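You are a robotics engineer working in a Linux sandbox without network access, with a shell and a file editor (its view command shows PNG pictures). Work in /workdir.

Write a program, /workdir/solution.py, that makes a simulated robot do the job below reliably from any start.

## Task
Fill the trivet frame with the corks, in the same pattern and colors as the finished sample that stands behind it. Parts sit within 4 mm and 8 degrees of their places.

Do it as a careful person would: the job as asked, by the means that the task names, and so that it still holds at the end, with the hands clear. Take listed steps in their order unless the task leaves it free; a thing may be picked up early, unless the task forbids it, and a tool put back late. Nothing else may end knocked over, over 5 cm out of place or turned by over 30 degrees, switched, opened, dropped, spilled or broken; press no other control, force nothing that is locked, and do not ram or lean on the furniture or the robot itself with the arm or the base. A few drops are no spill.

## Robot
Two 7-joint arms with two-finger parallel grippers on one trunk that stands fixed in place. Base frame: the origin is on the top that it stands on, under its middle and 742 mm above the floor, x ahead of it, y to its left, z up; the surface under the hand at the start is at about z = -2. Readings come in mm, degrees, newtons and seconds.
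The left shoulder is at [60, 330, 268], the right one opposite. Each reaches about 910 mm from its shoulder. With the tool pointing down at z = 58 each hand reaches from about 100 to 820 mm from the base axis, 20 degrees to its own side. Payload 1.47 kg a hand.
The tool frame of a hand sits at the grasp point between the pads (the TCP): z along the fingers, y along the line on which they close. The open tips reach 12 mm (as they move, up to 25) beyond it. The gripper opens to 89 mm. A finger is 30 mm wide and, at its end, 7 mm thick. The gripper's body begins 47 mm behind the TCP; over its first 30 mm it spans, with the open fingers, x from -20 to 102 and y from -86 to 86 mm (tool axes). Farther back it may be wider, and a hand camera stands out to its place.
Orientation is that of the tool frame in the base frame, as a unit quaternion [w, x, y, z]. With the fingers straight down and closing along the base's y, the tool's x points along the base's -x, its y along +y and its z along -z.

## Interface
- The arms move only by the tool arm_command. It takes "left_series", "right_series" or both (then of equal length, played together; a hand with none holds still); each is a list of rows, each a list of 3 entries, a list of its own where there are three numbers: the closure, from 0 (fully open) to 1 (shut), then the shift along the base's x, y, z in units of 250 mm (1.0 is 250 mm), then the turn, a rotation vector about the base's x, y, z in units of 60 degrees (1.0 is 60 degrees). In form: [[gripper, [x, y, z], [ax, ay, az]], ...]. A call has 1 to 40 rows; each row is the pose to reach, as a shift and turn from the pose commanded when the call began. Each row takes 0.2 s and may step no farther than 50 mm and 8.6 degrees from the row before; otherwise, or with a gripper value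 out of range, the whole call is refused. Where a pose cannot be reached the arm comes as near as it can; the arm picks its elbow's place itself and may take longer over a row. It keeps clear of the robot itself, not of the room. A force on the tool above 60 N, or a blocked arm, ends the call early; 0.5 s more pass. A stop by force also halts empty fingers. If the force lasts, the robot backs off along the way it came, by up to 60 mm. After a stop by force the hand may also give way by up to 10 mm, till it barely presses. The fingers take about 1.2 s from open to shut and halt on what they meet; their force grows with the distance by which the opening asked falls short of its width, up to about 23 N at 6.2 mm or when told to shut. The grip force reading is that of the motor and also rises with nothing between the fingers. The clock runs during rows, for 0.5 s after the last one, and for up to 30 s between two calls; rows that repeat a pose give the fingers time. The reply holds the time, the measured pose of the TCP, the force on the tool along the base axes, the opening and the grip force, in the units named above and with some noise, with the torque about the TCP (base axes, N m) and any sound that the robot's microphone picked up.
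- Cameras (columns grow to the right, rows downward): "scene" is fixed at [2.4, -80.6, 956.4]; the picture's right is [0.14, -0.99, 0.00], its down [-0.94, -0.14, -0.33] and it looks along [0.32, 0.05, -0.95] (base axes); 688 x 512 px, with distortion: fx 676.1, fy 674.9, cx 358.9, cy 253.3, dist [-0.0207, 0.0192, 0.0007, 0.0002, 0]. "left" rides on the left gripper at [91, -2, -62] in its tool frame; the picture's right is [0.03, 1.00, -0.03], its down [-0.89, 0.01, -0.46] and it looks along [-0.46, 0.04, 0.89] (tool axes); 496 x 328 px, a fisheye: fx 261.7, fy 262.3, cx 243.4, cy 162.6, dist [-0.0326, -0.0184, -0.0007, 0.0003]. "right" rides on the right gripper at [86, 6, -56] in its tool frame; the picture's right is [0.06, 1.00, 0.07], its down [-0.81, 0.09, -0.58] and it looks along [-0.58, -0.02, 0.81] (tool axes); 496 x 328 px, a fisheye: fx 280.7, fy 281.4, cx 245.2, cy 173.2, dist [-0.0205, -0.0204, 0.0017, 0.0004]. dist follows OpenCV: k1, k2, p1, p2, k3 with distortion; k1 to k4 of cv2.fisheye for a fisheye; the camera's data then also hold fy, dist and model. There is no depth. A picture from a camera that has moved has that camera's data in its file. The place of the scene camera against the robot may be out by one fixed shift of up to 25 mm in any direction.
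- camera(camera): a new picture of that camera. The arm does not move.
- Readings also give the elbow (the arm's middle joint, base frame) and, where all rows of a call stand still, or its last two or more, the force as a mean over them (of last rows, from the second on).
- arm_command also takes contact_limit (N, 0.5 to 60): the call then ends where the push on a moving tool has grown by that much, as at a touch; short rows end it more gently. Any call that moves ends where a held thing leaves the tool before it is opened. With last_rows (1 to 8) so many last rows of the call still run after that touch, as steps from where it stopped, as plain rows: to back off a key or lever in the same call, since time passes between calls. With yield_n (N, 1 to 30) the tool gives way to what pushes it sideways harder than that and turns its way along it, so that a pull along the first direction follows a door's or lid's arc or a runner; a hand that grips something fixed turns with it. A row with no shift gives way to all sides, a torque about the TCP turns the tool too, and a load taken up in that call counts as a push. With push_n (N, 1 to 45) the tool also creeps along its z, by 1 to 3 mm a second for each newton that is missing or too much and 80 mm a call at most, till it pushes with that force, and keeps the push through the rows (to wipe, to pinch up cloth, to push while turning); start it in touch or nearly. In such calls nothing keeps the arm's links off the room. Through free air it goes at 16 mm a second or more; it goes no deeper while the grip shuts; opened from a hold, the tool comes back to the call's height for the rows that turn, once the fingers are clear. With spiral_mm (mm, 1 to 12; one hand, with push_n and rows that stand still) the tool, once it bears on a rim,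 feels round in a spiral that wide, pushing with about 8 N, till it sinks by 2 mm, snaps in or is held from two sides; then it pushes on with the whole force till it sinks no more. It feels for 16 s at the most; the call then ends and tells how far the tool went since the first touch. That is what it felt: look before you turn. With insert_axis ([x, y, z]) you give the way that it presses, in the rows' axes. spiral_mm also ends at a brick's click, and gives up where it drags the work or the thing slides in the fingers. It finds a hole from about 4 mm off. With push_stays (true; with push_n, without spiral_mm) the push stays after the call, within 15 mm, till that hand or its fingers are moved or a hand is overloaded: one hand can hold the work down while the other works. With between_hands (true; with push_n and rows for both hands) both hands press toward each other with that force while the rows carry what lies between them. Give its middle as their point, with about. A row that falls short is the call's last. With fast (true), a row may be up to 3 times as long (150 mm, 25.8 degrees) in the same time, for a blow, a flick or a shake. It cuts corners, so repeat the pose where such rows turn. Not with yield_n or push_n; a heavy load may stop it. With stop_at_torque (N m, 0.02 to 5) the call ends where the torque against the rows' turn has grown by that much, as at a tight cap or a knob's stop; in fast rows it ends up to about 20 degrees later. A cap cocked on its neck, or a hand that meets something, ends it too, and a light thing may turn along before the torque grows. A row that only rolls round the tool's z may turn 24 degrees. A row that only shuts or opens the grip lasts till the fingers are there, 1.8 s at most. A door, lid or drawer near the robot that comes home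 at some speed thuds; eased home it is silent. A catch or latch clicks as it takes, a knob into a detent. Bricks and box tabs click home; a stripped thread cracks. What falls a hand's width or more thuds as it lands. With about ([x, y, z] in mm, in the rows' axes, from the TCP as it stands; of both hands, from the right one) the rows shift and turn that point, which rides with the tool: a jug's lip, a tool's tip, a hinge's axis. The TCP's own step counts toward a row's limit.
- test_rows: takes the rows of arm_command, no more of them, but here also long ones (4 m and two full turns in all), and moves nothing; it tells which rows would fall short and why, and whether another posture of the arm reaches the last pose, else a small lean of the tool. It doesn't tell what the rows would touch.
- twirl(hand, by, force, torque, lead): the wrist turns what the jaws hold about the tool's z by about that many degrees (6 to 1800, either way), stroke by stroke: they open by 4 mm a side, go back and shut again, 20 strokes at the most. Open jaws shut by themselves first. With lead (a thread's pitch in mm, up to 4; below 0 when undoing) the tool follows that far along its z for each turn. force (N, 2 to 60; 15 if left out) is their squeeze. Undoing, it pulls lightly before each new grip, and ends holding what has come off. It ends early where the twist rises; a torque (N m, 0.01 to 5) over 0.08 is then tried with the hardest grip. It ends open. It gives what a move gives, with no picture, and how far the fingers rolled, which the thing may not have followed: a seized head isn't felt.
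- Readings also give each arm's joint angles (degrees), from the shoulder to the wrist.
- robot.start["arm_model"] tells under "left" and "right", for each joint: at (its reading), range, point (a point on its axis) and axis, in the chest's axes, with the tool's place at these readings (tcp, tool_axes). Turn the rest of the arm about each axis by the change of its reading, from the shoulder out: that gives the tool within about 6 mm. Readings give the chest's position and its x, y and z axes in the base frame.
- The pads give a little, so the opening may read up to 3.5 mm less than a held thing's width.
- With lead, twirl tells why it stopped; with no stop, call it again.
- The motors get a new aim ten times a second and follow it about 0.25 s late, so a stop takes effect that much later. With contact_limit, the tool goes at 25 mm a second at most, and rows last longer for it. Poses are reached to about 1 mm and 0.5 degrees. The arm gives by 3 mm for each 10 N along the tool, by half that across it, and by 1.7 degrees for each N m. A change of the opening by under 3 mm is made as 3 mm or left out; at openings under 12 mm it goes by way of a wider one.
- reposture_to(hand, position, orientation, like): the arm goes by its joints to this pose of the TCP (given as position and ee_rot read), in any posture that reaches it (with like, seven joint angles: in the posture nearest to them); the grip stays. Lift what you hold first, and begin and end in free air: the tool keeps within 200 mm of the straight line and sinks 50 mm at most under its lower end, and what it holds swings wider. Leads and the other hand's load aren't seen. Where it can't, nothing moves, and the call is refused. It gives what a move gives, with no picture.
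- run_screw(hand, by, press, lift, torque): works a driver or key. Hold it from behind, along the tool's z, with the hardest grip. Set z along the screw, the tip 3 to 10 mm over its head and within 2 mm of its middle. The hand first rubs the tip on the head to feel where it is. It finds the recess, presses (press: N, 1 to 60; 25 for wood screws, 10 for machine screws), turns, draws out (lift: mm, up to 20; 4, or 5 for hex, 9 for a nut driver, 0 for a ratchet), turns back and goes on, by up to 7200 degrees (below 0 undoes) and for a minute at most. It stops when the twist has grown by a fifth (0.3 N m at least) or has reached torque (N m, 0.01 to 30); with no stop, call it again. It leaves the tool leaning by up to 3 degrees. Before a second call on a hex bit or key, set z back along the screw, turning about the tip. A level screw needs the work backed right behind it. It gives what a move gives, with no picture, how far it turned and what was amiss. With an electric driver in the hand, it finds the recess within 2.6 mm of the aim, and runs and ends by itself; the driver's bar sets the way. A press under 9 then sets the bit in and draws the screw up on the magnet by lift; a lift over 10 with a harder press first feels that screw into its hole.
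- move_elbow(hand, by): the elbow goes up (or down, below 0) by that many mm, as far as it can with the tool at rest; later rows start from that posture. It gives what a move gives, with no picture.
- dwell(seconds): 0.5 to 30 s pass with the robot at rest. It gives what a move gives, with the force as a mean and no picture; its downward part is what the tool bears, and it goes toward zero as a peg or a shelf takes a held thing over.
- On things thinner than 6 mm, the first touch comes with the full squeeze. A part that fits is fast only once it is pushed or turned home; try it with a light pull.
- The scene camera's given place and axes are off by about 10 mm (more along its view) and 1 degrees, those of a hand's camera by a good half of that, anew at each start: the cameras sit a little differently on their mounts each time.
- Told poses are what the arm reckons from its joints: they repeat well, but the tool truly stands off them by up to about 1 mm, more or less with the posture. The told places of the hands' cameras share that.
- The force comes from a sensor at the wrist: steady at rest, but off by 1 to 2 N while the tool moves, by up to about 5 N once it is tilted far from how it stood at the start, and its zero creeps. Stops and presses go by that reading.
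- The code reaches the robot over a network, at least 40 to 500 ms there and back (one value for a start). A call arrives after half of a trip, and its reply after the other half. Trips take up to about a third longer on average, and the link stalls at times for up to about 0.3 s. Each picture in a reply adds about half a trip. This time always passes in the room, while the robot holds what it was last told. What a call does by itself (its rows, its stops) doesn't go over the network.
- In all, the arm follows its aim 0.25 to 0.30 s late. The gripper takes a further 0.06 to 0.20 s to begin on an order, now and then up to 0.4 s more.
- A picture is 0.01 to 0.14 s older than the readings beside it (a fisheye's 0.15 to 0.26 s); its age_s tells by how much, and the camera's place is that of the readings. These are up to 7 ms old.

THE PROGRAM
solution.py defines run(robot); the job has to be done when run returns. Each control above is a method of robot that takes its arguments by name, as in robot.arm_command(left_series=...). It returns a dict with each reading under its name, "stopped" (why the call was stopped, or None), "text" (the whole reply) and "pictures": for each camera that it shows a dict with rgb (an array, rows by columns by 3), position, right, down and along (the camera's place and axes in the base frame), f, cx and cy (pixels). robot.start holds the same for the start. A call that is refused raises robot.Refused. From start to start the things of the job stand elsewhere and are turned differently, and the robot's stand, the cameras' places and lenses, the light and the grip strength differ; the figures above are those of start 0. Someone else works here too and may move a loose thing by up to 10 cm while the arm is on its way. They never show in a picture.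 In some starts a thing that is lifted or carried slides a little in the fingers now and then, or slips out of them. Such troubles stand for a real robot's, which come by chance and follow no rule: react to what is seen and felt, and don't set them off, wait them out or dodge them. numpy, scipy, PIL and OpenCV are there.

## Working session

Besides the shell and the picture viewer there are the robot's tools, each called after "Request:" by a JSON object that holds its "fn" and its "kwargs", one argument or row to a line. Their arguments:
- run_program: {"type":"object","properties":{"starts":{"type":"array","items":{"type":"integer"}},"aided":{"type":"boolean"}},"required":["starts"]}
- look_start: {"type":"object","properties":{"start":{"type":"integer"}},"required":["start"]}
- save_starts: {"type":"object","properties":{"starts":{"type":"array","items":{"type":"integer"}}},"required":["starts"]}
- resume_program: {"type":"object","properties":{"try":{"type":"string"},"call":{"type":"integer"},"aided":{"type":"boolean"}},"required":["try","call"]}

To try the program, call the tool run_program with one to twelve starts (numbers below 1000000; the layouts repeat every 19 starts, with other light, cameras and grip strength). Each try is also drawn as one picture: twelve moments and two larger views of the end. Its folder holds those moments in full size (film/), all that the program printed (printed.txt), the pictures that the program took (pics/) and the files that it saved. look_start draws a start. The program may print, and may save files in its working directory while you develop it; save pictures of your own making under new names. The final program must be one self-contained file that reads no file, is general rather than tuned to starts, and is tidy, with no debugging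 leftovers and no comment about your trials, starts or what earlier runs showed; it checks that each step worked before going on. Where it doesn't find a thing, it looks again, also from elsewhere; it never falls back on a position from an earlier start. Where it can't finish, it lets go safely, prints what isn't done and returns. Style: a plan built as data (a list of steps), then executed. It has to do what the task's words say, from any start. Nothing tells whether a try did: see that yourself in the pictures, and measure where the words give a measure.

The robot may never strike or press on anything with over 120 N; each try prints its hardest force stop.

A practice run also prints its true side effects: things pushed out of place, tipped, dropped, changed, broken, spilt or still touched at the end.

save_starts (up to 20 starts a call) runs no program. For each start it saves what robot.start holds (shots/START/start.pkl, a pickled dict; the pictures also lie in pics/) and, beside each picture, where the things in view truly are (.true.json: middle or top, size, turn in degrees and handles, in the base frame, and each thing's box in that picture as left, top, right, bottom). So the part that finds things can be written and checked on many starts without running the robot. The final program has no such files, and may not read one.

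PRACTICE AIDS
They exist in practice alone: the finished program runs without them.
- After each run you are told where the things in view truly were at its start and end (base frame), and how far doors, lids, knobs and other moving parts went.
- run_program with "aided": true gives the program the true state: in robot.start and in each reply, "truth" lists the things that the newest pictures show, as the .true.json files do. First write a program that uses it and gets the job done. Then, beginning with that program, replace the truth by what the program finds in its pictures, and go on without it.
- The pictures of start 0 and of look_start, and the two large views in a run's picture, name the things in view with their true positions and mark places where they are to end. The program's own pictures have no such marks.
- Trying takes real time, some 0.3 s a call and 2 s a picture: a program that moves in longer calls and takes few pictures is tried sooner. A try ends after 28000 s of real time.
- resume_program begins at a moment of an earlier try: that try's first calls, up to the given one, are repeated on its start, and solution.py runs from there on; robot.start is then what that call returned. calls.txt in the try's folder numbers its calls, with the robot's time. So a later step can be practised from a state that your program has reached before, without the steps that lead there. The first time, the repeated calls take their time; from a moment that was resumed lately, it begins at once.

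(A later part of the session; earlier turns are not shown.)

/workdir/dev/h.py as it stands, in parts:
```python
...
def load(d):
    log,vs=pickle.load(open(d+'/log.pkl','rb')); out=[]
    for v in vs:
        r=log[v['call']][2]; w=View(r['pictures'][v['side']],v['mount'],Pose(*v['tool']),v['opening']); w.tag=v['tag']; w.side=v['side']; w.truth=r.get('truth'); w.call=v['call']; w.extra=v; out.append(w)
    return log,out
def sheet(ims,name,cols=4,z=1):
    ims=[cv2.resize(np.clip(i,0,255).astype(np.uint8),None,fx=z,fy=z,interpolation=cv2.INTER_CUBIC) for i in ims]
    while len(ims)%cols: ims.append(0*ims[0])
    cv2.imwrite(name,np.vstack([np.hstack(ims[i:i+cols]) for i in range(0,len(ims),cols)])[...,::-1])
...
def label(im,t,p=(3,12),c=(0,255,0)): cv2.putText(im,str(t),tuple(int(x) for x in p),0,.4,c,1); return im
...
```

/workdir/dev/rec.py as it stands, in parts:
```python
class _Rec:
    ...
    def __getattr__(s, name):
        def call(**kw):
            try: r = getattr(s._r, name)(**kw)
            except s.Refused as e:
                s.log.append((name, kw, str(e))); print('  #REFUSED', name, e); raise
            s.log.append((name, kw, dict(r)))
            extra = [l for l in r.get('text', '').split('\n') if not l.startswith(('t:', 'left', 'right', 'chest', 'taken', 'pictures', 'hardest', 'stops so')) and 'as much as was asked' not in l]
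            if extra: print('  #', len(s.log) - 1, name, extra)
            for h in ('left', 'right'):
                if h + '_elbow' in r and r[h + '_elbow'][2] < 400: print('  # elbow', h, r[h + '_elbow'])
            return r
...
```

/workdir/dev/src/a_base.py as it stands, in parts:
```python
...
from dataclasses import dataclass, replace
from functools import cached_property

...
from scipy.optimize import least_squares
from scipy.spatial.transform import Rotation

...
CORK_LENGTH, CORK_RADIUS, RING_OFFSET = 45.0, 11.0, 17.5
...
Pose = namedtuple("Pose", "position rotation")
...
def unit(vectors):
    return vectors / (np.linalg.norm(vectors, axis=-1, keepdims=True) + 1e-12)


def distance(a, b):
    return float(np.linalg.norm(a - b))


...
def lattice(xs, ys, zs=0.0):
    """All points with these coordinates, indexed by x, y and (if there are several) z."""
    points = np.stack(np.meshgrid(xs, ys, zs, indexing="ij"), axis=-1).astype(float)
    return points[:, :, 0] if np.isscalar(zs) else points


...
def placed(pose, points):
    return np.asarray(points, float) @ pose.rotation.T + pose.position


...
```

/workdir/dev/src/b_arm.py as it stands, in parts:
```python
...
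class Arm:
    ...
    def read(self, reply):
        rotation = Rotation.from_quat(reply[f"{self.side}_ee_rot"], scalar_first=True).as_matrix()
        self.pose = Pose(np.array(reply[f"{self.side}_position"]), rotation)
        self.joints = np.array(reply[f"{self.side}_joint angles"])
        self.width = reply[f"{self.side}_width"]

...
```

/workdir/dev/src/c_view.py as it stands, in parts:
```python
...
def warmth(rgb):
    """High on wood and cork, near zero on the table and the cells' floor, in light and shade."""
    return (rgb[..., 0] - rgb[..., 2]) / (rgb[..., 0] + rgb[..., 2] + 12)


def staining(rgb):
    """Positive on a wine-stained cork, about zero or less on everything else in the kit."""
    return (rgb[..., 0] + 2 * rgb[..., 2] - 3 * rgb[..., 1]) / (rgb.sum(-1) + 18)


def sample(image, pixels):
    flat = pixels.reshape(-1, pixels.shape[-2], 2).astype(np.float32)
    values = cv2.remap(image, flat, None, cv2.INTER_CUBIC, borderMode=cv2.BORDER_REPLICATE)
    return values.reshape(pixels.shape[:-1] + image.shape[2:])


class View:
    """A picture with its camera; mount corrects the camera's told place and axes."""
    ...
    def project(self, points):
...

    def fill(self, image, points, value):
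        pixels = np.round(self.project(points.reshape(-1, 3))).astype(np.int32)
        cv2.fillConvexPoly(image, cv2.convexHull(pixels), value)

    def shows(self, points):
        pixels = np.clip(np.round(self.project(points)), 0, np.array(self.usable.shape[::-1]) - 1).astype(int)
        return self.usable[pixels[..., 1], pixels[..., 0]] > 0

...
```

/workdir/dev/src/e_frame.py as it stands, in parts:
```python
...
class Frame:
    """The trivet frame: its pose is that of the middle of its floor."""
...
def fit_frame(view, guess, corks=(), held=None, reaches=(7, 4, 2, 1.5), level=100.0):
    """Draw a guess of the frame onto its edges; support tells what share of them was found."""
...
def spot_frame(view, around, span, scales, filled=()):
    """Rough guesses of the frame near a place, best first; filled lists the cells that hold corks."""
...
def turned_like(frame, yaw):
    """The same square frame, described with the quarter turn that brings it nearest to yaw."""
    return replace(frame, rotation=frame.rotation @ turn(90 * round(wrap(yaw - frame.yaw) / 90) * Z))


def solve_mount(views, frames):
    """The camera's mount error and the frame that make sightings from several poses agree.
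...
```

```bash
cd /workdir && for s in 1 11 12 14 15 17 18; do echo "== $s"; grep -v '^$' runs/009_start$s/printed.txt | sed 's/\[[0-9. ]\{25,\}\] rails/rails/' | cut -c1-160; done; cat > /tmp/t.py <<'E'
exec(open('/workdir/dev/h.py').read())
l,V=load('runs/009_start12'); last=None
for i,(n,kw,r) in enumerate(l):
    if isinstance(r,dict) and r.get('truth'):
        f=[t['centre'] for t in r['truth'] if 'frame' in t['name']]
        if f and f!=last: print(i,n,f,r.get('t')); last=f
for v in V: print(v.call,v.side,v.tag,v.tool.position,end='; ')
E
python /tmp/t.py
```

```text
== 1
[16] left [-1.6  0.3 -0.5 -0.1  0.2  0. ] [-0.2 -1.  -5.4] 1.1 -0.9 0.87 rails 0.065 1.0
[31] right [-6.9  7.   4.  -0.4 -0.1  0.1] [-0.1 -0.8 17.6] 0.1 -0.6 0.76 rails 0.052 1.0
[33] [560.9 169.2 131.1] -4.0 -I-I-I-I-
== 11
[16] left [-3.7 -5.3 -3.7 -0.2  0.3  0.2] [-0.1  0.4  3.9] -0.6 -0.8 0.47 rails 0.062 1.0
[31] right [ 4.8 -0.9 -0.3  0.3 -0.1 -0.2] [-0.5  0.5 -1.5] -0.4 -0.5 0.73 rails 0.055 1.0
[33] [ 772.5 -204.5  109.1] 50.0 None
== 12
[16] left [ 4.3  7.9 -3.7  0.2 -1.3  0.6] [-19.9 -11.   20.4] -2.7 -14.5 14.77 rails -0.04 0.39
[31] right [-3.   6.1  3.   0.1  0.2  0.8] [-35.1 -18.5  24.5] -2.5 -21.1 21.26 rails -0.041 0.37
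[33] [706.9 123.5 127.8] 18.0 None
== 14
[15] left [-4.2  6.7  2.8 -0.2 -0.2 -0.1] [ 0.1 -0.2  0.4] 0.4 -0.8 0.61 rails 0.123 1.0
[30] right [ 0.6  7.5  4.3  0.3 -0.1 -0.1] [ 0.1 -0.5 12.7] -1.0 -0.3 0.3 rails 0.08 1.0
[32] [512.1  65.5 122. ] -5.0 -I-I-I-I-
== 15
[1]   # 1 arm_command ['head pan, tilt: [-16.4, 61.1]']
[2]   # 2 reposture_to ['head pan, tilt: [-16.4, 61.1]']
[3]   # 3 arm_command ['head pan, tilt: [-16.4, 61.1]']
[4]   # 4 reposture_to ['head pan, tilt: [-16.4, 61.1]']
[5]   # 5 reposture_to ['head pan, tilt: [-16.4, 61.1]']
[7]   # 7 reposture_to ['head pan, tilt: [-16.4, 61.1]']
[9]   # 9 reposture_to ['head pan, tilt: [-16.4, 61.1]']
[11]   # 11 reposture_to ['head pan, tilt: [-16.4, 61.1]']
[13]   # 13 reposture_to ['head pan, tilt: [-16.4, 61.1]']
[15]   # 15 reposture_to ['head pan, tilt: [-16.4, 61.1]']
[16] left [-1.1  5.3  2.6 -0.5  0.1  0. ] [-0.7  0.8  9. ] -0.0 -1.1 1.37 rails 0.103 1.0
[17]   # 17 arm_command ['head pan, tilt: [-16.4, 61.1]']
[18]   # 18 arm_command ['head pan, tilt: [-16.4, 61.1]']
[19]   # 19 reposture_to ['head pan, tilt: [-16.4, 61.1]']
[20]   # 20 reposture_to ['head pan, tilt: [-16.4, 61.1]']
[22]   # 22 reposture_to ['head pan, tilt: [-16.4, 61.1]']
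[24]   # 24 reposture_to ['head pan, tilt: [-16.4, 61.1]']
[26]   # 26 reposture_to ['head pan, tilt: [-16.4, 61.1]']
[28]   # 28 reposture_to ['head pan, tilt: [-16.4, 61.1]']
[30]   # 30 reposture_to ['head pan, tilt: [-16.4, 61.1]']
[31] right [ 6.1 -2.3 -1.1  0.1 -0.4 -0.4] [-0.4  0.8 -5. ] 0.2 -1.3 1.12 rails 0.064 1.0
[32]   # 32 reposture_to ['head pan, tilt: [-16.4, 61.1]']
[33] [ 563.6 -108.2  107.7] -24.0 -I-I-I-I-
[34]   # 34 reposture_to ['head pan, tilt: [-16.4, 61.1]']
[36]   # 36 reposture_to ['head pan, tilt: [-16.4, 61.1]']
[38]   # 38 reposture_to ['head pan, tilt: [-16.4, 61.1]']
[40]   # 40 arm_command ['head pan, tilt: [-16.4, 61.1]']
[41]   # 41 reposture_to ['head pan, tilt: [-16.4, 61.1]']
[43]   # 43 reposture_to ['head pan, tilt: [-16.4, 61.1]']
[45]   # 45 reposture_to ['head pan, tilt: [-16.4, 61.1]']
[47]   # 47 reposture_to ['head pan, tilt: [-16.4, 61.1]']
[49]   # 49 arm_command ['head pan, tilt: [-16.4, 61.1]']
[50]   # 50 reposture_to ['head pan, tilt: [-16.4, 61.1]']
[51]   # 51 reposture_to ['head pan, tilt: [-16.4, 61.1]']
[53]   # 53 reposture_to ['head pan, tilt: [-16.4, 61.1]']
[55]   # 55 reposture_to ['head pan, tilt: [-16.4, 61.1]']
[57]   # 57 arm_command ['head pan, tilt: [-16.4, 61.1]']
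[58]   # 58 reposture_to ['head pan, tilt: [-16.4, 61.1]']
[60]   # 60 reposture_to ['head pan, tilt: [-16.4, 61.1]']
[62]   # 62 reposture_to ['head pan, tilt: [-16.4, 61.1]']
[64]   # 64 reposture_to ['head pan, tilt: [-16.4, 61.1]']
[66]   # 66 arm_command ['head pan, tilt: [-16.4, 61.1]']
[67]   # 67 arm_command ['head pan, tilt: [-16.4, 61.1]']
[68]   # 68 arm_command ['head pan, tilt: [-16.4, 61.1]']
[69]   # 69 reposture_to ['head pan, tilt: [-16.4, 61.1]']
== 17
[8] no view 0 160
[14] left [ 1.9  4.9  4.1 -0.9 -0.2 -0.4] [ 0.  -0.5 -0.6] 0.7 -0.2 1.03 [92.1 86.  88.1 86.2 96.2] rails 0.05 1.0
[29] right [ 2.5 11.2  6.4  0.2 -0.1 -0.1] [-0.2 -0.2 -1.7] 0.1 -0.7 0.4 rails 0.115 1.0
[31] [551.8 264.8 121.1] -2.0 -I-I-I-I-
== 18
[8] no view 0 160
[14] left [-1.6 -2.1  3.4 -0.3 -0.2  0.3] [-0.2 -0.3  1.2] -0.5 0.2 0.36 [99.2 96.5 96.6 93.4 98.7] rails 0.119 1.0
[29] right [ 4.9 -1.9 -0.8  0.2  0.6  0.3] [-0.6 -0.1  1.3] -0.1 -0.5 0.57 rails 0.161 1.0
[31] [544.4 214.9 116.9] 13.0 -I-I-I-I-
0 start [[312.0, 150.0, 9.0]] 0.0
8 camera [[235.0, 114.0, 9.0]] None
6 left cal [316.4 155.2 158.8]; 8 left cal [317.2 154.6  88.8]; 10 left cal [317.1 154.9 169.2]; 12 left cal [316.8 155.4  98.7]; 14 left cal [316.4 155.   89.4]; 16 left cal [317.9 154.7 159.6]; 21 right cal [292.  139.1 179. ]; 23 right cal [292.5 138.1 109.1]; 25 right cal [292.4 139.  189.4]; 27 right cal [291.8 139.  118.9]; 29 right cal [291.8 138.9 109. ]; 31 right cal [292.1 139.2 180.1]; 33 right sample [396.5 131.5 343.6]; 35 right survey [ 329.9 -130.4  259.7]; 37 right survey [ 400.  -139.7  170.3]; 39 right survey [ 260.7 -140.   170.5]; 42 right hover [295.9 -40.8 103.6]; 44 right hover [ 357.1 -138.3  100.9]; 46 right hover [362.1 -50.9 101. ]; 48 right hover [ 191.4 -129.   100.2]; 52 left survey [329.8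 429.9 260. ]; 54 left survey [400.1 439.9 169.6]; 56 left survey [283.3 453.6 167.1]; 59 left hover [394.6 322.8 100.8]; 63 left hover [497.7 338.  100.6]; 65 left hover [485.9 416.9 100.8]; 69 left hover [332.2 395.4 101.2]; 
```

```bash
cd /workdir && sed -i "s/'hardest', 'stops so')/'hardest', 'stops so', 'head')/" dev/rec.py; cat > /tmp/t.py <<'E'
exec(open('/workdir/dev/h.py').read())
l,V=load('runs/009_start11'); ims=[v.rgb for v in V if v.tag in('sample','survey','hover')]
sheet(ims[:12],'/tmp/a.png',3)
E
python /tmp/t.py
```

```text
(no output)
```

View /tmp/a.png

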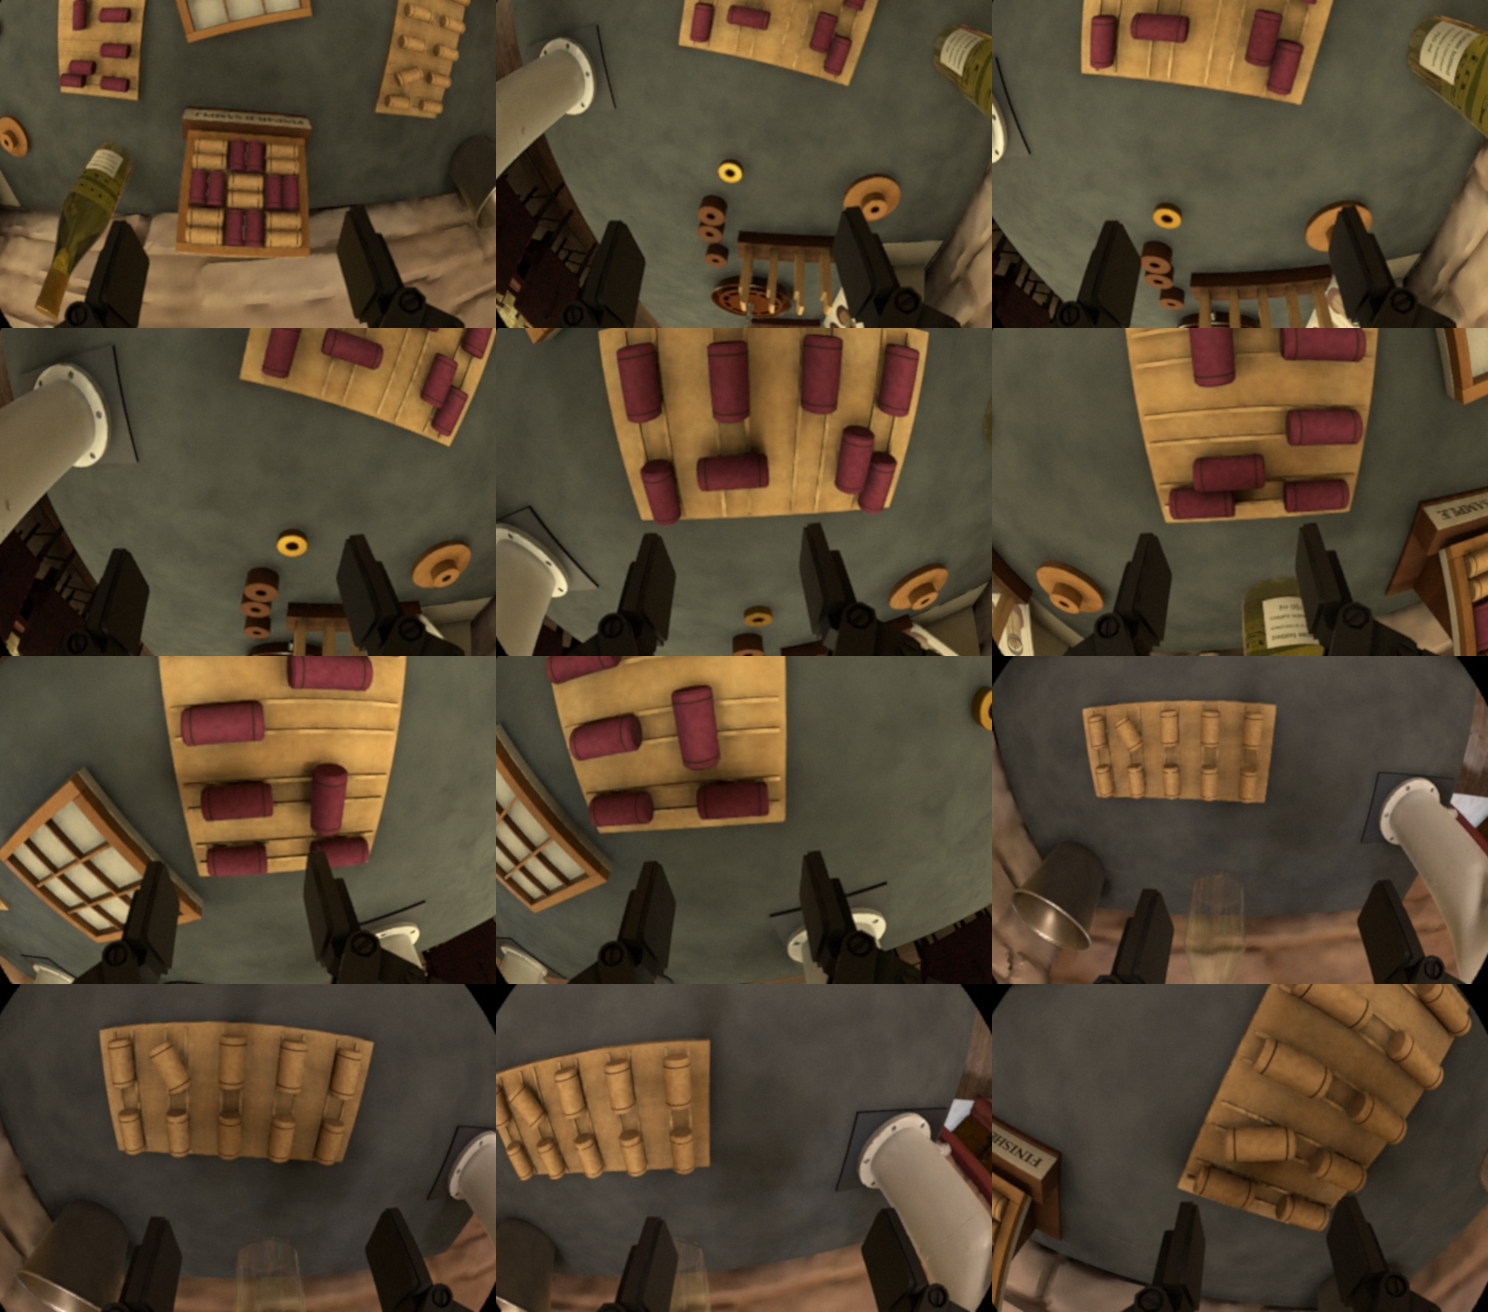

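```bash
cd /workdir && cat > /tmp/t.py <<'E'
exec(open('/workdir/dev/h.py').read())
ims=[]
for d in ['008_start0','008_start3','008_start7','009_start11','009_start14','009_start17','008_start9','007_start16']:
    l,V=load('runs/'+d)
    for side in ('left','right'):
        v=[v for v in V if v.tag=='hover' and v.side==side][0]
        p=v.project(placed(v.tool,[[0,0,85]]))[0].astype(int)
        ims.append(cv2.getRectSubPix(v.rgb,(120,90),(float(p[0]),float(p[1]))))
sheet(ims,'/tmp/a.png',4,3)
E
python /tmp/t.py
```

```text
Traceback (most recent call last):
  File "/tmp/t.py", line 6, in <module>
    v=[v for v in V if v.tag=='hover' and v.side==side][0]
      ~~~~~~~~~~~~~~~~~~~~~~~~~~~~~~~~~~~~~~~~~~~~~~~~~^^^
IndexError: list index out of range
```

View /tmp/a.png

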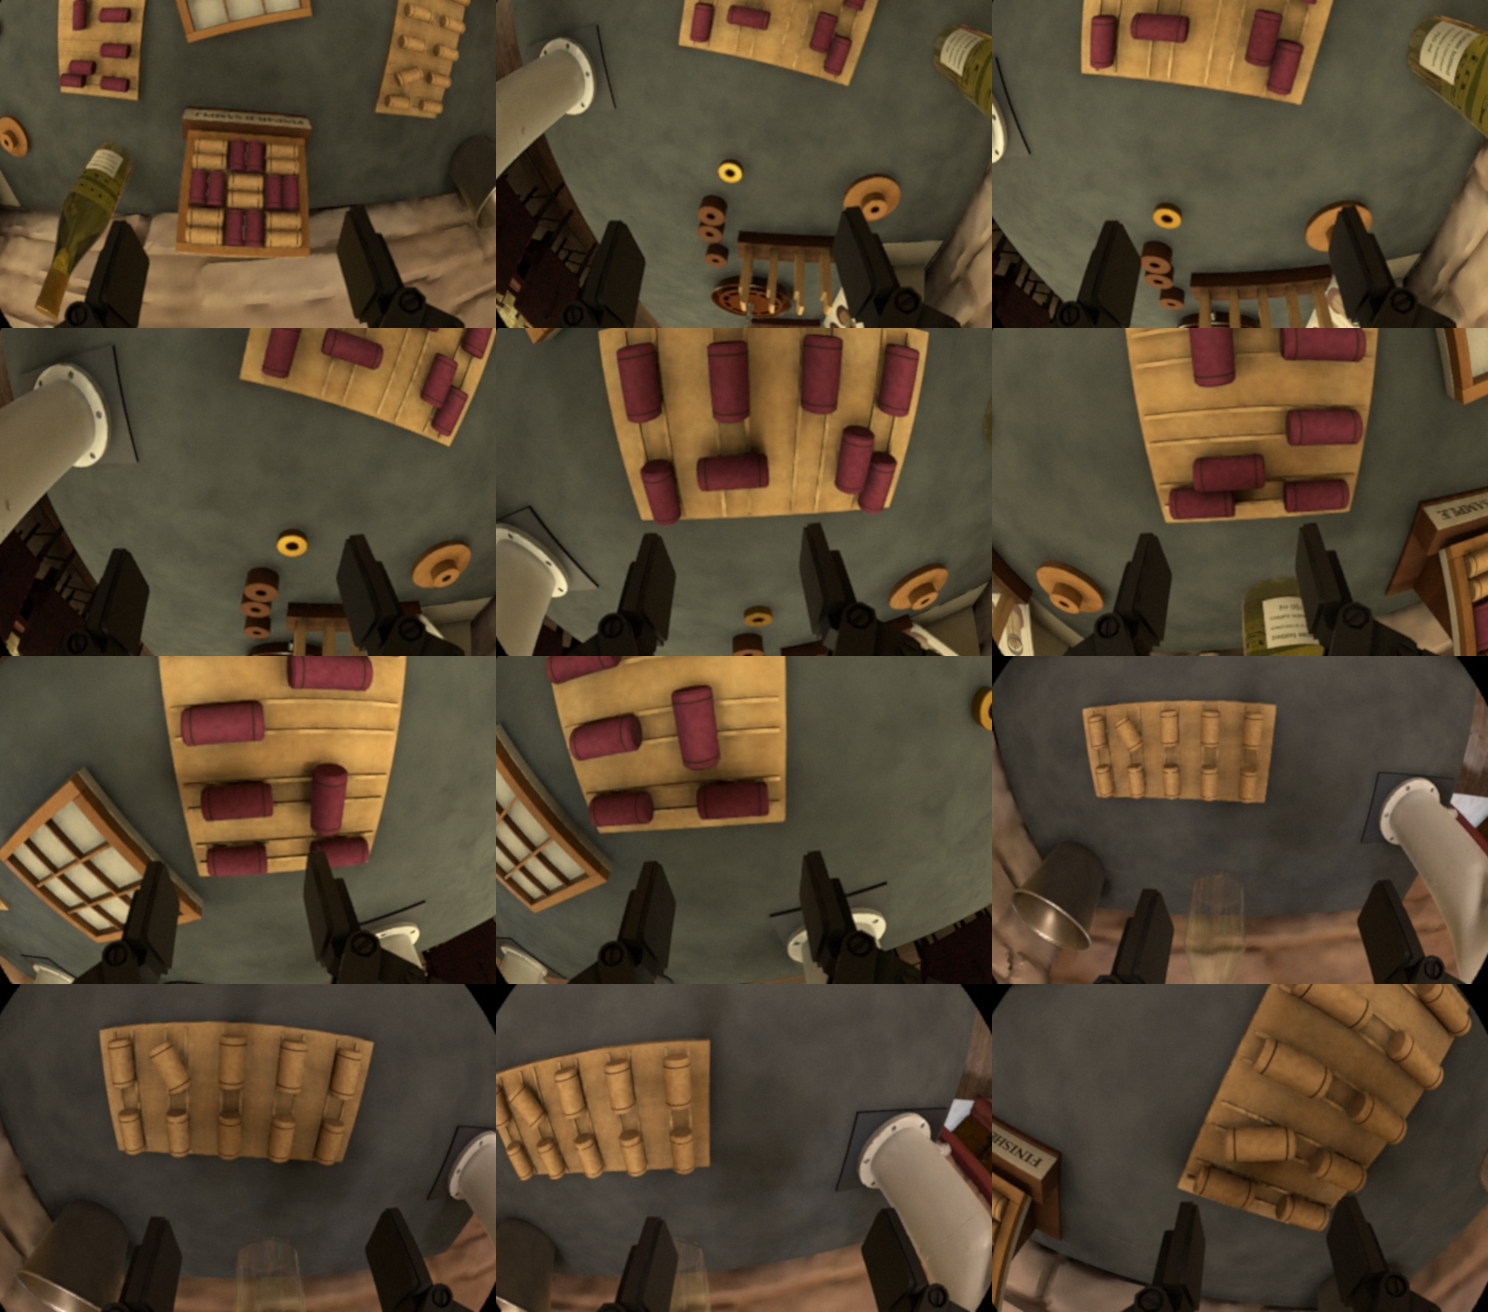

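```bash
cd /workdir && rm /tmp/a.png; sed -i 's/007_start16/008_start10/' /tmp/t.py && python /tmp/t.py
```

```text
(no output)
```

View /tmp/a.png

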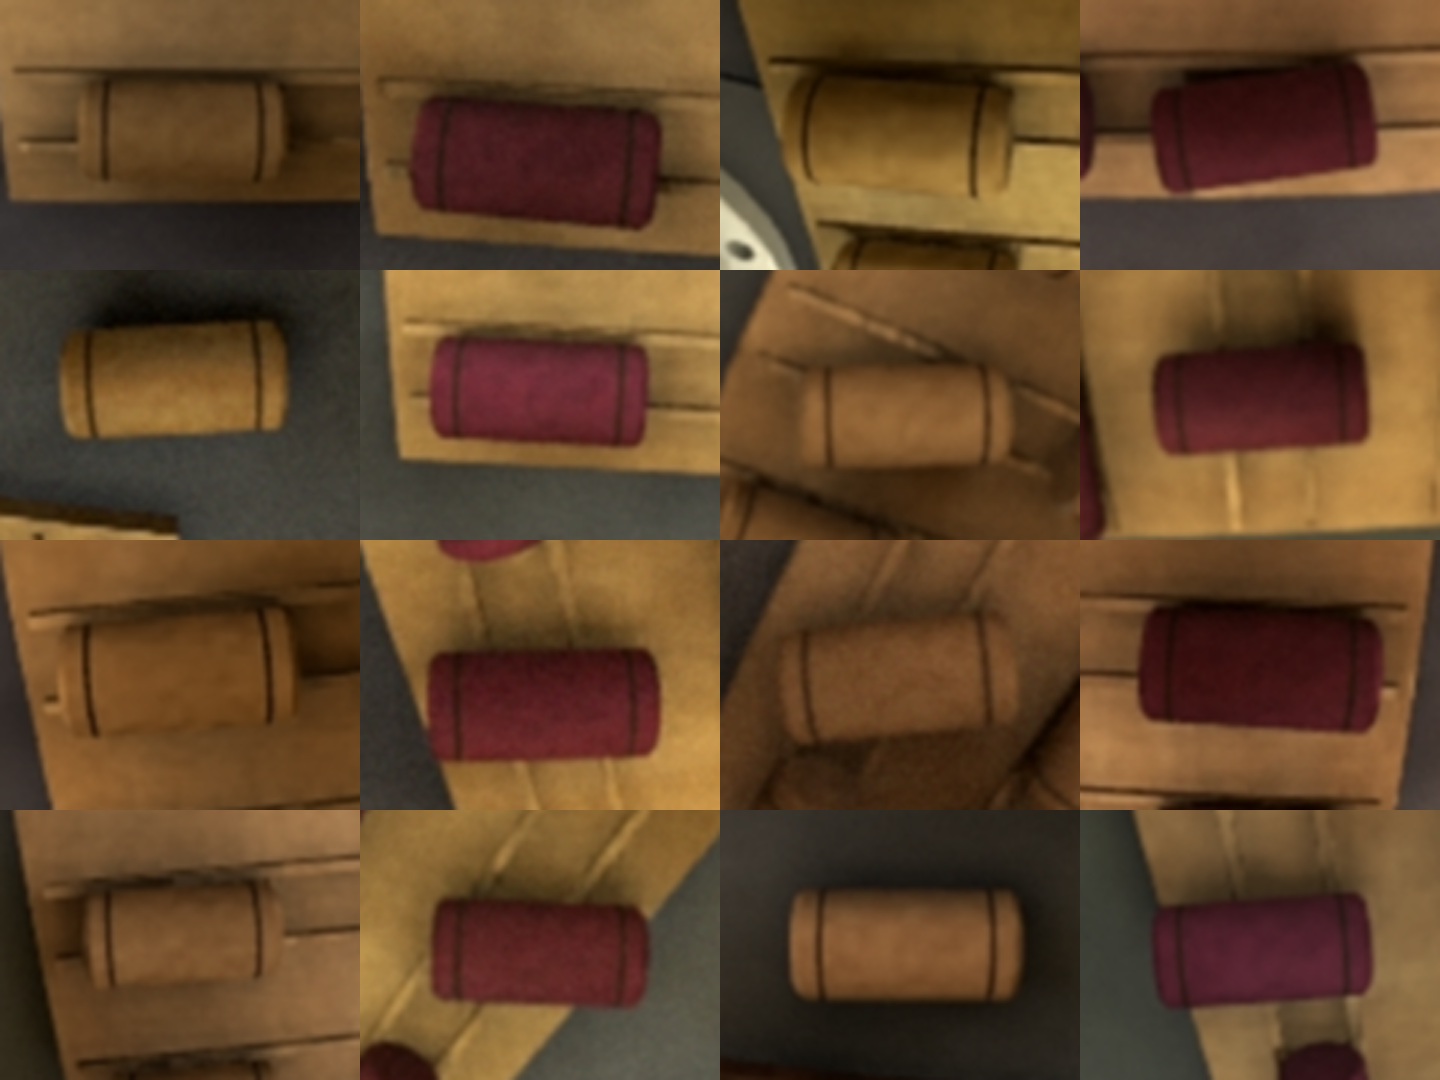

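```bash
cd /workdir && cat > dev/mkset.py <<'E'
exec(open('/workdir/dev/h.py').read())
out=[]
for d in sorted(glob.glob('runs/00[789]_*')):
    if d.endswith('008_start1'): continue
    l,V=load(d); T=l[0][2]['truth']
    for side in ('left','right'):
        C=[v for v in V if v.tag=='cal' and v.side==side]
        if d.endswith('12') and side=='left': C=C[1:]
        tf=[t for t in C[-1].truth if 'frame' in t['name']][0]; c=np.array(tf['centre'])
        F=[turned_like(fit_frame(v,spot_frame(v,c,30,np.arange(.84,1.17,.04))[0],level=.01),tf['yaw']) for v in C]
        m,f,e=solve_mount(C,F)
        table=tf['foot_top_z'][0]
        dz=f.table-table
        m[:3]+=dz*(C[0].tool.rotation[:,2]@View(C[0].picture).camera.rotation)
        f.position[2]-=dz
        print(d,side,round(e,2),round(dz,1),round(f.scale,3),tf['size'],T[1]['size'],T[3]['size'],T[1]['centre'][2]-table)
        for v in V:
            if v.side==side: out.append(dict(run=d,side=side,tag=v.tag,picture=v.picture,mount=m,tool=tuple(v.tool),opening=v.opening,truth=T[1:],seen=v.truth,frame=(f.position,f.rotation,f.scale)))
pickle.dump(out,open('dev/set.pkl','wb'))
E
python dev/mkset.py; cat >> dev/h.py <<'E'
def dataset():
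    out=[]
    for d in pickle.load(open('/workdir/dev/set.pkl','rb')):
        v=View(d['picture'],d['mount'],Pose(*d['tool']),d['opening']); v.run=d['run'][9:]; v.side=d['side']; v.tag=d['tag']; v.frame=Frame(*d['frame'])
        T=list(d['truth'])
        for t in d['seen']:
            if 'cork' in t['name'] and min(distance(np.array(t['centre']),np.array(k['centre'])) for k in T)>5: T.append(t)
        v.truth=T; out.append(v)
    return out
E
```

```text
runs/007_start13 left 0.54 -4.3 0.975 [165.0, 165.0, 24.0] [44.0, 22.0, 22.0] [44.0, 22.0, 22.0] 19.0
runs/007_start13 right 0.64 -0.2 0.974 [165.0, 165.0, 24.0] [44.0, 22.0, 22.0] [44.0, 22.0, 22.0] 19.0
runs/007_start16 left 0.74 0.7 0.972 [165.0, 165.0, 24.0] [44.0, 21.0, 21.0] [44.0, 21.0, 21.0] 19.0
runs/007_start16 right 0.92 -2.8 0.974 [165.0, 165.0, 24.0] [44.0, 21.0, 21.0] [44.0, 21.0, 21.0] 19.0
runs/007_start4 left 0.9 -10.2 1.021 [173.0, 173.0, 25.0] [46.0, 23.0, 23.0] [46.0, 23.0, 23.0] 19.0
runs/007_start4 right 0.4 -0.0 1.018 [173.0, 173.0, 25.0] [46.0, 23.0, 23.0] [46.0, 23.0, 23.0] 19.0
runs/008_start0 left 0.26 -2.5 0.966 [164.0, 164.0, 24.0] [44.0, 21.0, 21.0] [44.0, 21.0, 21.0] 19.0
runs/008_start0 right 0.42 11.0 0.963 [164.0, 164.0, 24.0] [44.0, 21.0, 21.0] [44.0, 21.0, 21.0] 19.0
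runs/008_start10 left 0.72 -1.8 1.005 [170.0, 170.0, 25.0] [45.0, 22.0, 22.0] [45.0, 22.0, 22.0] 20.0
runs/008_start10 right 0.34 3.2 1.002 [170.0, 170.0, 25.0] [45.0, 22.0, 22.0] [45.0, 22.0, 22.0] 20.0
runs/008_start2 left 0.3 -4.7 0.972 [165.0, 165.0, 24.0] [44.0, 21.0, 21.0] [44.0, 21.0, 21.0] 19.0
runs/008_start2 right 0.41 4.1 0.97 [165.0, 165.0, 24.0] [44.0, 21.0, 21.0] [44.0, 21.0, 21.0] 19.0
runs/008_start3 left 0.47 -0.2 1.013 [171.0, 171.0, 25.0] [45.0, 22.0, 22.0] [45.0, 22.0, 22.0] 19.0
runs/008_start3 right 0.74 -2.7 1.009 [171.0, 171.0, 25.0] [45.0, 22.0, 22.0] [45.0, 22.0, 22.0] 19.0
runs/008_start5 left 0.7 1.4 0.992 [168.0, 168.0, 24.0] [45.0, 22.0, 22.0] [45.0, 22.0, 22.0] 20.0
runs/008_start5 right 0.39 -0.2 0.992 [168.0, 168.0, 24.0] [45.0, 22.0, 22.0] [45.0, 22.0, 22.0] 20.0
runs/008_start6 left 0.67 -1.9 0.972 [165.0, 165.0, 24.0] [44.0, 22.0, 22.0] [44.0, 22.0, 22.0] 19.0
runs/008_start6 right 0.73 -9.2 0.974 [165.0, 165.0, 24.0] [44.0, 22.0, 22.0] [44.0, 22.0, 22.0] 19.0
runs/008_start7 left 0.43 -8.8 1.009 [172.0, 172.0, 25.0] [46.0, 22.0, 22.0] [46.0, 22.0, 22.0] 20.0
runs/008_start7 right 0.39 -5.5 1.015 [172.0, 172.0, 25.0] [46.0, 22.0, 22.0] [46.0, 22.0, 22.0] 20.0
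runs/008_start8 left 0.38 -11.3 0.922 [156.0, 156.0, 23.0] [42.0, 20.0, 20.0] [42.0, 20.0, 20.0] 18.0
runs/008_start8 right 0.39 -2.8 0.924 [156.0, 156.0, 23.0] [42.0, 20.0, 20.0] [42.0, 20.0, 20.0] 18.0
runs/008_start9 left 0.32 -4.2 0.936 [158.0, 158.0, 23.0] [42.0, 21.0, 21.0] [42.0, 21.0, 21.0] 18.0
runs/008_start9 right 0.4 0.5 0.933 [158.0, 158.0, 23.0] [42.0, 21.0, 21.0] [42.0, 21.0, 21.0] 18.0
runs/009_start1 left 0.87 -5.4 0.977 [166.0, 166.0, 24.0] [44.0, 22.0, 22.0] [44.0, 22.0, 22.0] 19.0
runs/009_start1 right 0.77 17.6 0.979 [166.0, 166.0, 24.0] [44.0, 22.0, 22.0] [44.0, 22.0, 22.0] 19.0
runs/009_start11 left 0.47 3.0 0.961 [163.0, 163.0, 24.0] [43.0, 21.0, 21.0] [43.0, 21.0, 21.0] 19.0
runs/009_start11 right 0.64 -2.3 0.962 [163.0, 163.0, 24.0] [43.0, 21.0, 21.0] [43.0, 21.0, 21.0] 19.0
runs/009_start12 left 4.23 2.3 0.989 [169.0, 169.0, 25.0] [45.0, 22.0, 22.0] [45.0, 22.0, 22.0] 19.0
runs/009_start12 right 0.79 0.2 0.995 [169.0, 169.0, 25.0] [45.0, 22.0, 22.0] [45.0, 22.0, 22.0] 19.0
runs/009_start14 left 0.61 0.3 0.984 [167.0, 167.0, 24.0] [44.0, 22.0, 22.0] [44.0, 22.0, 22.0] 20.0
runs/009_start14 right 0.27 12.6 0.987 [167.0, 167.0, 24.0] [44.0, 22.0, 22.0] [44.0, 22.0, 22.0] 20.0
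runs/009_start15 left 1.37 8.9 0.982 [167.0, 167.0, 24.0] [44.0, 22.0, 22.0] [44.0, 22.0, 22.0] 18.0
runs/009_start15 right 1.15 -5.0 0.981 [167.0, 167.0, 24.0] [44.0, 22.0, 22.0] [44.0, 22.0, 22.0] 18.0
runs/009_start17 left 1.03 -0.4 1.041 [176.0, 176.0, 26.0] [47.0, 23.0, 23.0] [47.0, 23.0, 23.0] 23.0
runs/009_start17 right 0.42 -1.5 1.038 [176.0, 176.0, 26.0] [47.0, 23.0, 23.0] [47.0, 23.0, 23.0] 23.0
runs/009_start18 left 0.36 1.5 1.031 [174.0, 174.0, 25.0] [46.0, 23.0, 23.0] [46.0, 23.0, 23.0] 19.0
runs/009_start18 right 0.57 1.6 1.028 [174.0, 174.0, 25.0] [46.0, 23.0, 23.0] [46.0, 23.0, 23.0] 19.0
```

```bash
cd /workdir && cat > dev/src/d_cork.py <<'E'
# ---------------------------------------------------------------- corks

@dataclass(eq=False)
class Cork:
    position: np.ndarray
    axis: np.ndarray
    scale: float
    stained: bool = False
    likeness: float = 0.0

    def surface(self, grow=0.0):
        side = unit(np.cross(self.axis, Z if abs(self.axis[2]) < 0.9 else X))
        angles = np.radians(np.arange(0, 360, 15))[:, None]
        ring = (CORK_RADIUS * self.scale + grow) * (np.cos(angles) * side + np.sin(angles) * np.cross(side, self.axis))
        return (self.spine(CORK_LENGTH / 2 * self.scale + grow)[:, None] + ring).reshape(-1, 3)

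    def spine(self, half):
        return self.position + np.linspace(-half, half, 13)[:, None] * self.axis

    def overlaps(self, other):
        return cdist(self.spine(14 * self.scale), other.spine(14 * other.scale)).min() < 16 * self.scale


def cork_strokes(eye, positions, axes, scale, count):
    """Points along the two rings, sides and ends of corks and over their bodies, as seen from eye."""
    sight = eye - positions
    beyond = (sight * axes).sum(-1)
    front = unit(sight - beyond[:, None] * axes)
    steps, ones = np.linspace(-1, 1, count), np.ones(count)
    arc, half = np.arcsin(0.96 * steps), CORK_LENGTH / 2
    along = np.array([-RING_OFFSET * ones, RING_OFFSET * ones, 19 * steps, 19 * steps,
                      -half * ones, half * ones, 13 * steps, 13 * steps])
    angle = np.array([arc, arc, -1.51 * ones, 1.51 * ones, steps, steps, 0.55 * steps, -0.55 * steps])
    radius = np.tile(CORK_RADIUS - np.array([0, 0, 0, 0, 1.5, 1.5, 0, 0]), (len(positions), 1))
    radius[:, 4:6] *= np.where(beyond[:, None] * (-1, 1) > half * scale, -1, 1)
    local = np.stack(np.broadcast_arrays(along, radius[..., None] * np.cos(angle), radius[..., None] * np.sin(angle)), -1)
    bases = scale * np.stack([axes, front, np.cross(axes, front)], axis=1)
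    return positions[:, None, None] + local @ bases[:, None]


def cork_marks(view, positions, axes, scale, blur, count):
    """How strongly the picture shows each stroke of corks lying in these ways."""
    pixels = view.project(cork_strokes(view.camera.position, positions, axes, scale, count))
    seen = sample(view.strokes(blur), pixels)
    x, y = np.moveaxis(unit(np.gradient(pixels, axis=2)), -1, 0)
    doubled = np.stack([y * y - x * x, -2 * x * y], axis=-1)
    rings = (seen[:, :2, :, 0:2] * doubled[:, :2]).sum(-1)
    outline = (seen[:, 2:6, :, 2:4] * doubled[:, 2:6]).sum(-1)
    body = np.linalg.norm(seen[:, 6:, :, 2:4], axis=-1)
    return np.concatenate([rings, outline, body], axis=1).mean(-1)


def cork_likeness(view, positions, axes, scale, blur=0.0, count=13):
    marks = cork_marks(view, positions, axes, scale, blur, count)
    return marks @ WEIGHTS + marks[:, :2].min(1)


WEIGHTS = np.array([1, 1, 1, 1, 0.6, 0.6, -1.5, -1.5])


def fit_cork(view, guess, freedom=(4, 4, 3, 8, 6), blurs=(2.0, 1.0, 1.0, 0.0, 0.0, 0.0, 0.0)):
    """The likeliest cork near a guess. freedom: mm along, across and up; degrees of turn and tilt."""
    side = unit(np.cross(Z if abs(guess.axis[2]) < 0.9 else X, guess.axis))
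    basis = np.array([guess.axis, side, np.cross(guess.axis, side)])
    random = np.random.default_rng(0)
    mean, spread = np.zeros(5), 0.4 * np.eye(5)
    for blur in blurs:
        tries = random.multivariate_normal(mean, spread, 200)
        changes = tries * freedom
        positions = guess.position + changes[:, :3] @ basis
        axes = unit(guess.axis + np.radians(changes[:, 3:]) @ basis[1:])
        likeness = cork_likeness(view, positions, axes, guess.scale, blur)
        best = np.argsort(0.02 * (tries ** 2).sum(1) - likeness)[:20]
        mean, spread = tries[best].mean(0), (tries[best] - mean).T @ (tries[best] - mean) / 20 + 0.1 * spread
    cork = replace(guess, position=positions[best].mean(0), axis=unit(axes[best].mean(0)), likeness=likeness[best[0]])
    return replace(cork, stained=bool(np.median(staining(view.colours(cork.spine(12)[None]))) > 0.12))


def find_corks(view, places, scale):
    """The corks that lie at about these places (a lattice), the likeliest first."""
    colours = view.colours(places)
    possible = ndimage.binary_erosion(view.shows(places) & ((warmth(colours) > 0.15) | (staining(colours) > 0.15)))
    yaws = np.radians(np.arange(0, 180, 15))
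    axes = np.stack([np.cos(yaws), np.sin(yaws), 0 * yaws], axis=1)
    likeness = np.zeros(possible.shape + (len(axes),))
    if possible.any():
        for index, axis in enumerate(axes):
            likeness[possible, index] = cork_likeness(view, places[possible], np.tile(axis, (possible.sum(), 1)), scale, 1.5, 5)
    peaks = np.argwhere((likeness == ndimage.maximum_filter(likeness, (5, 5, 3), mode="wrap")) & (likeness > COARSE))
    peaks = sorted(peaks, key=lambda peak: -likeness[tuple(peak)])[:40]
    fitted = [fit_cork(view, Cork(places[i, j], axes[k], scale)) for i, j, k in peaks]
    for cork, peak in zip(fitted, peaks):
        cork.coarse = likeness[tuple(peak)]
    corks = []
    for cork in sorted(fitted, key=lambda cork: -cork.likeness):
        if cork.likeness > FINE and not any(cork.overlaps(other) for other in corks):
            corks.append(cork)
    return corks

COARSE, FINE = 0.3, 0.5

E
python - <<'E'
p='/workdir/dev/src/c_view.py'; s=open(p).read()
s=s.replace('''    flat = pixels.reshape(-1, pixels.shape[-2], 2).astype(np.float32)
''','''    flat = pixels.reshape(len(pixels), -1, 2).astype(np.float32)
''')
s=s.replace('''    def fill(self''','''    @cache
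    def strokes(self, blur):
        """Each pixel's dark line and edge, both as vectors at twice the angle of their normals."""
        if blur:
            return cv2.GaussianBlur(self.strokes(0.0), (0, 0), blur)
        logs = cv2.GaussianBlur(np.log(self.rgb + 15), (0, 0), 0.7) * np.float32((0.7, 0.7, 0.4))
        down, right = np.gradient(logs, axis=(0, 1))
        edge = ((right + 1j * down) ** 2).sum(-1)
        red = logs[..., 0]
        depth = cv2.morphologyEx(red, cv2.MORPH_BLACKHAT, np.ones((5, 5), np.uint8))
        bend = cv2.Sobel(red, -1, 2, 0) - cv2.Sobel(red, -1, 0, 2) + 2j * cv2.Sobel(red, -1, 1, 1)
        fields = [self.usable * np.log1p(size / 0.03) * np.exp(1j * np.angle(field))
                  for size, field in ((depth, bend), (np.sqrt(np.abs(edge)), edge))]
        return np.dstack([part for field in fields for part in (field.real, field.imag)]).astype(np.float32)

    def fill(self''')
s=s.replace("    @cache\n","    @lru_cache(maxsize=8)\n")
open(p,'w').write(s)
p='/workdir/dev/src/a_base.py'; s=open(p).read()
s=s.replace("import cached_property","import cached_property, lru_cache").replace("from scipy.spatial.transform","from scipy.spatial.distance import cdist\nfrom scipy.spatial.transform")
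open(p,'w').write(s)
E
cat >> dev/h.py <<'E'
def draw(im,v,c,col=(0,255,0),z=1):
    px=v.project(cork_strokes(v.camera.position,c.position[None],c.axis[None],c.scale,9))[0,:6]
    for p in px: cv2.polylines(im,[np.round(((p+.5)*z-.5)*16).astype(np.int32)],False,col,1,cv2.LINE_AA,4)
    return im
E
cat > dev/evalcork.py <<'E'
exec(open('/workdir/dev/h.py').read())
from multiprocessing import Pool
cv2.setNumThreads(1)
D=[v for v in dataset() if v.tag in('survey','hover') and v.run+v.side!='start12left']
def job(i):
    v=D[i]; t=time.time(); s=v.frame.scale*1.004; c=placed(v.tool,[-10,0,0]); R=150 if v.tag=='hover' else 230
    if v.tag=='hover': c=placed(v.tool,[0,0,85])
    st=np.arange(-R,R,3.5); P=lattice(c[0]+st,c[1]+st,v.frame.table+18*s)
    return [(k.position,k.axis,k.stained,k.likeness,k.coarse,cork_marks(v,k.position[None],k.axis[None],s,0.,13)[0]) for k in find_corks(v,P,s)],time.time()-t
if __name__=='__main__':
    idx=list(range(0,len(D),int(sys.argv[1])))
    with Pool(2) as p: R=p.map(job,idx)
    pickle.dump((idx,R),open('/tmp/det.pkl','wb')); print(len(idx),np.mean([r[1] for r in R]))
E
cat > dev/showcork.py <<'E'
exec(open('/workdir/dev/h.py').read())
D=[v for v in dataset() if v.tag in('survey','hover') and v.run+v.side!='start12left']
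idx,R=pickle.load(open('/tmp/det.pkl','rb')); ims=[]
pick=eval(sys.argv[1])
for n,(i,(r,_)) in enumerate(zip(idx,R)):
    v=D[i]
    if not pick(i,v): continue
    im=np.clip(v.rgb*1.3,0,255).astype(np.uint8)
    for p,a,st,l,co,m in r:
        col=(0,255,255) if st else (0,255,0)
        if l<float(sys.argv[2]): col=(255,255,255)
        else: draw(im,v,Cork(p,a,v.frame.scale),col)
        label(im,'%.1f'%l,v.project(p)+(-10,4),col)
    ims.append(label(im,f'{i} {v.run}'))
sheet(ims[:12],'/tmp/a.png',3)
E
export OMP_NUM_THREADS=1 OPENBLAS_NUM_THREADS=1; time python dev/evalcork.py 9 && python dev/showcork.py "lambda i,v:v.side=='left'" 1.5
```

```text
24 0.9188832739988962
real	0m12.723s
user	0m22.589s
sys	0m0.822s
```

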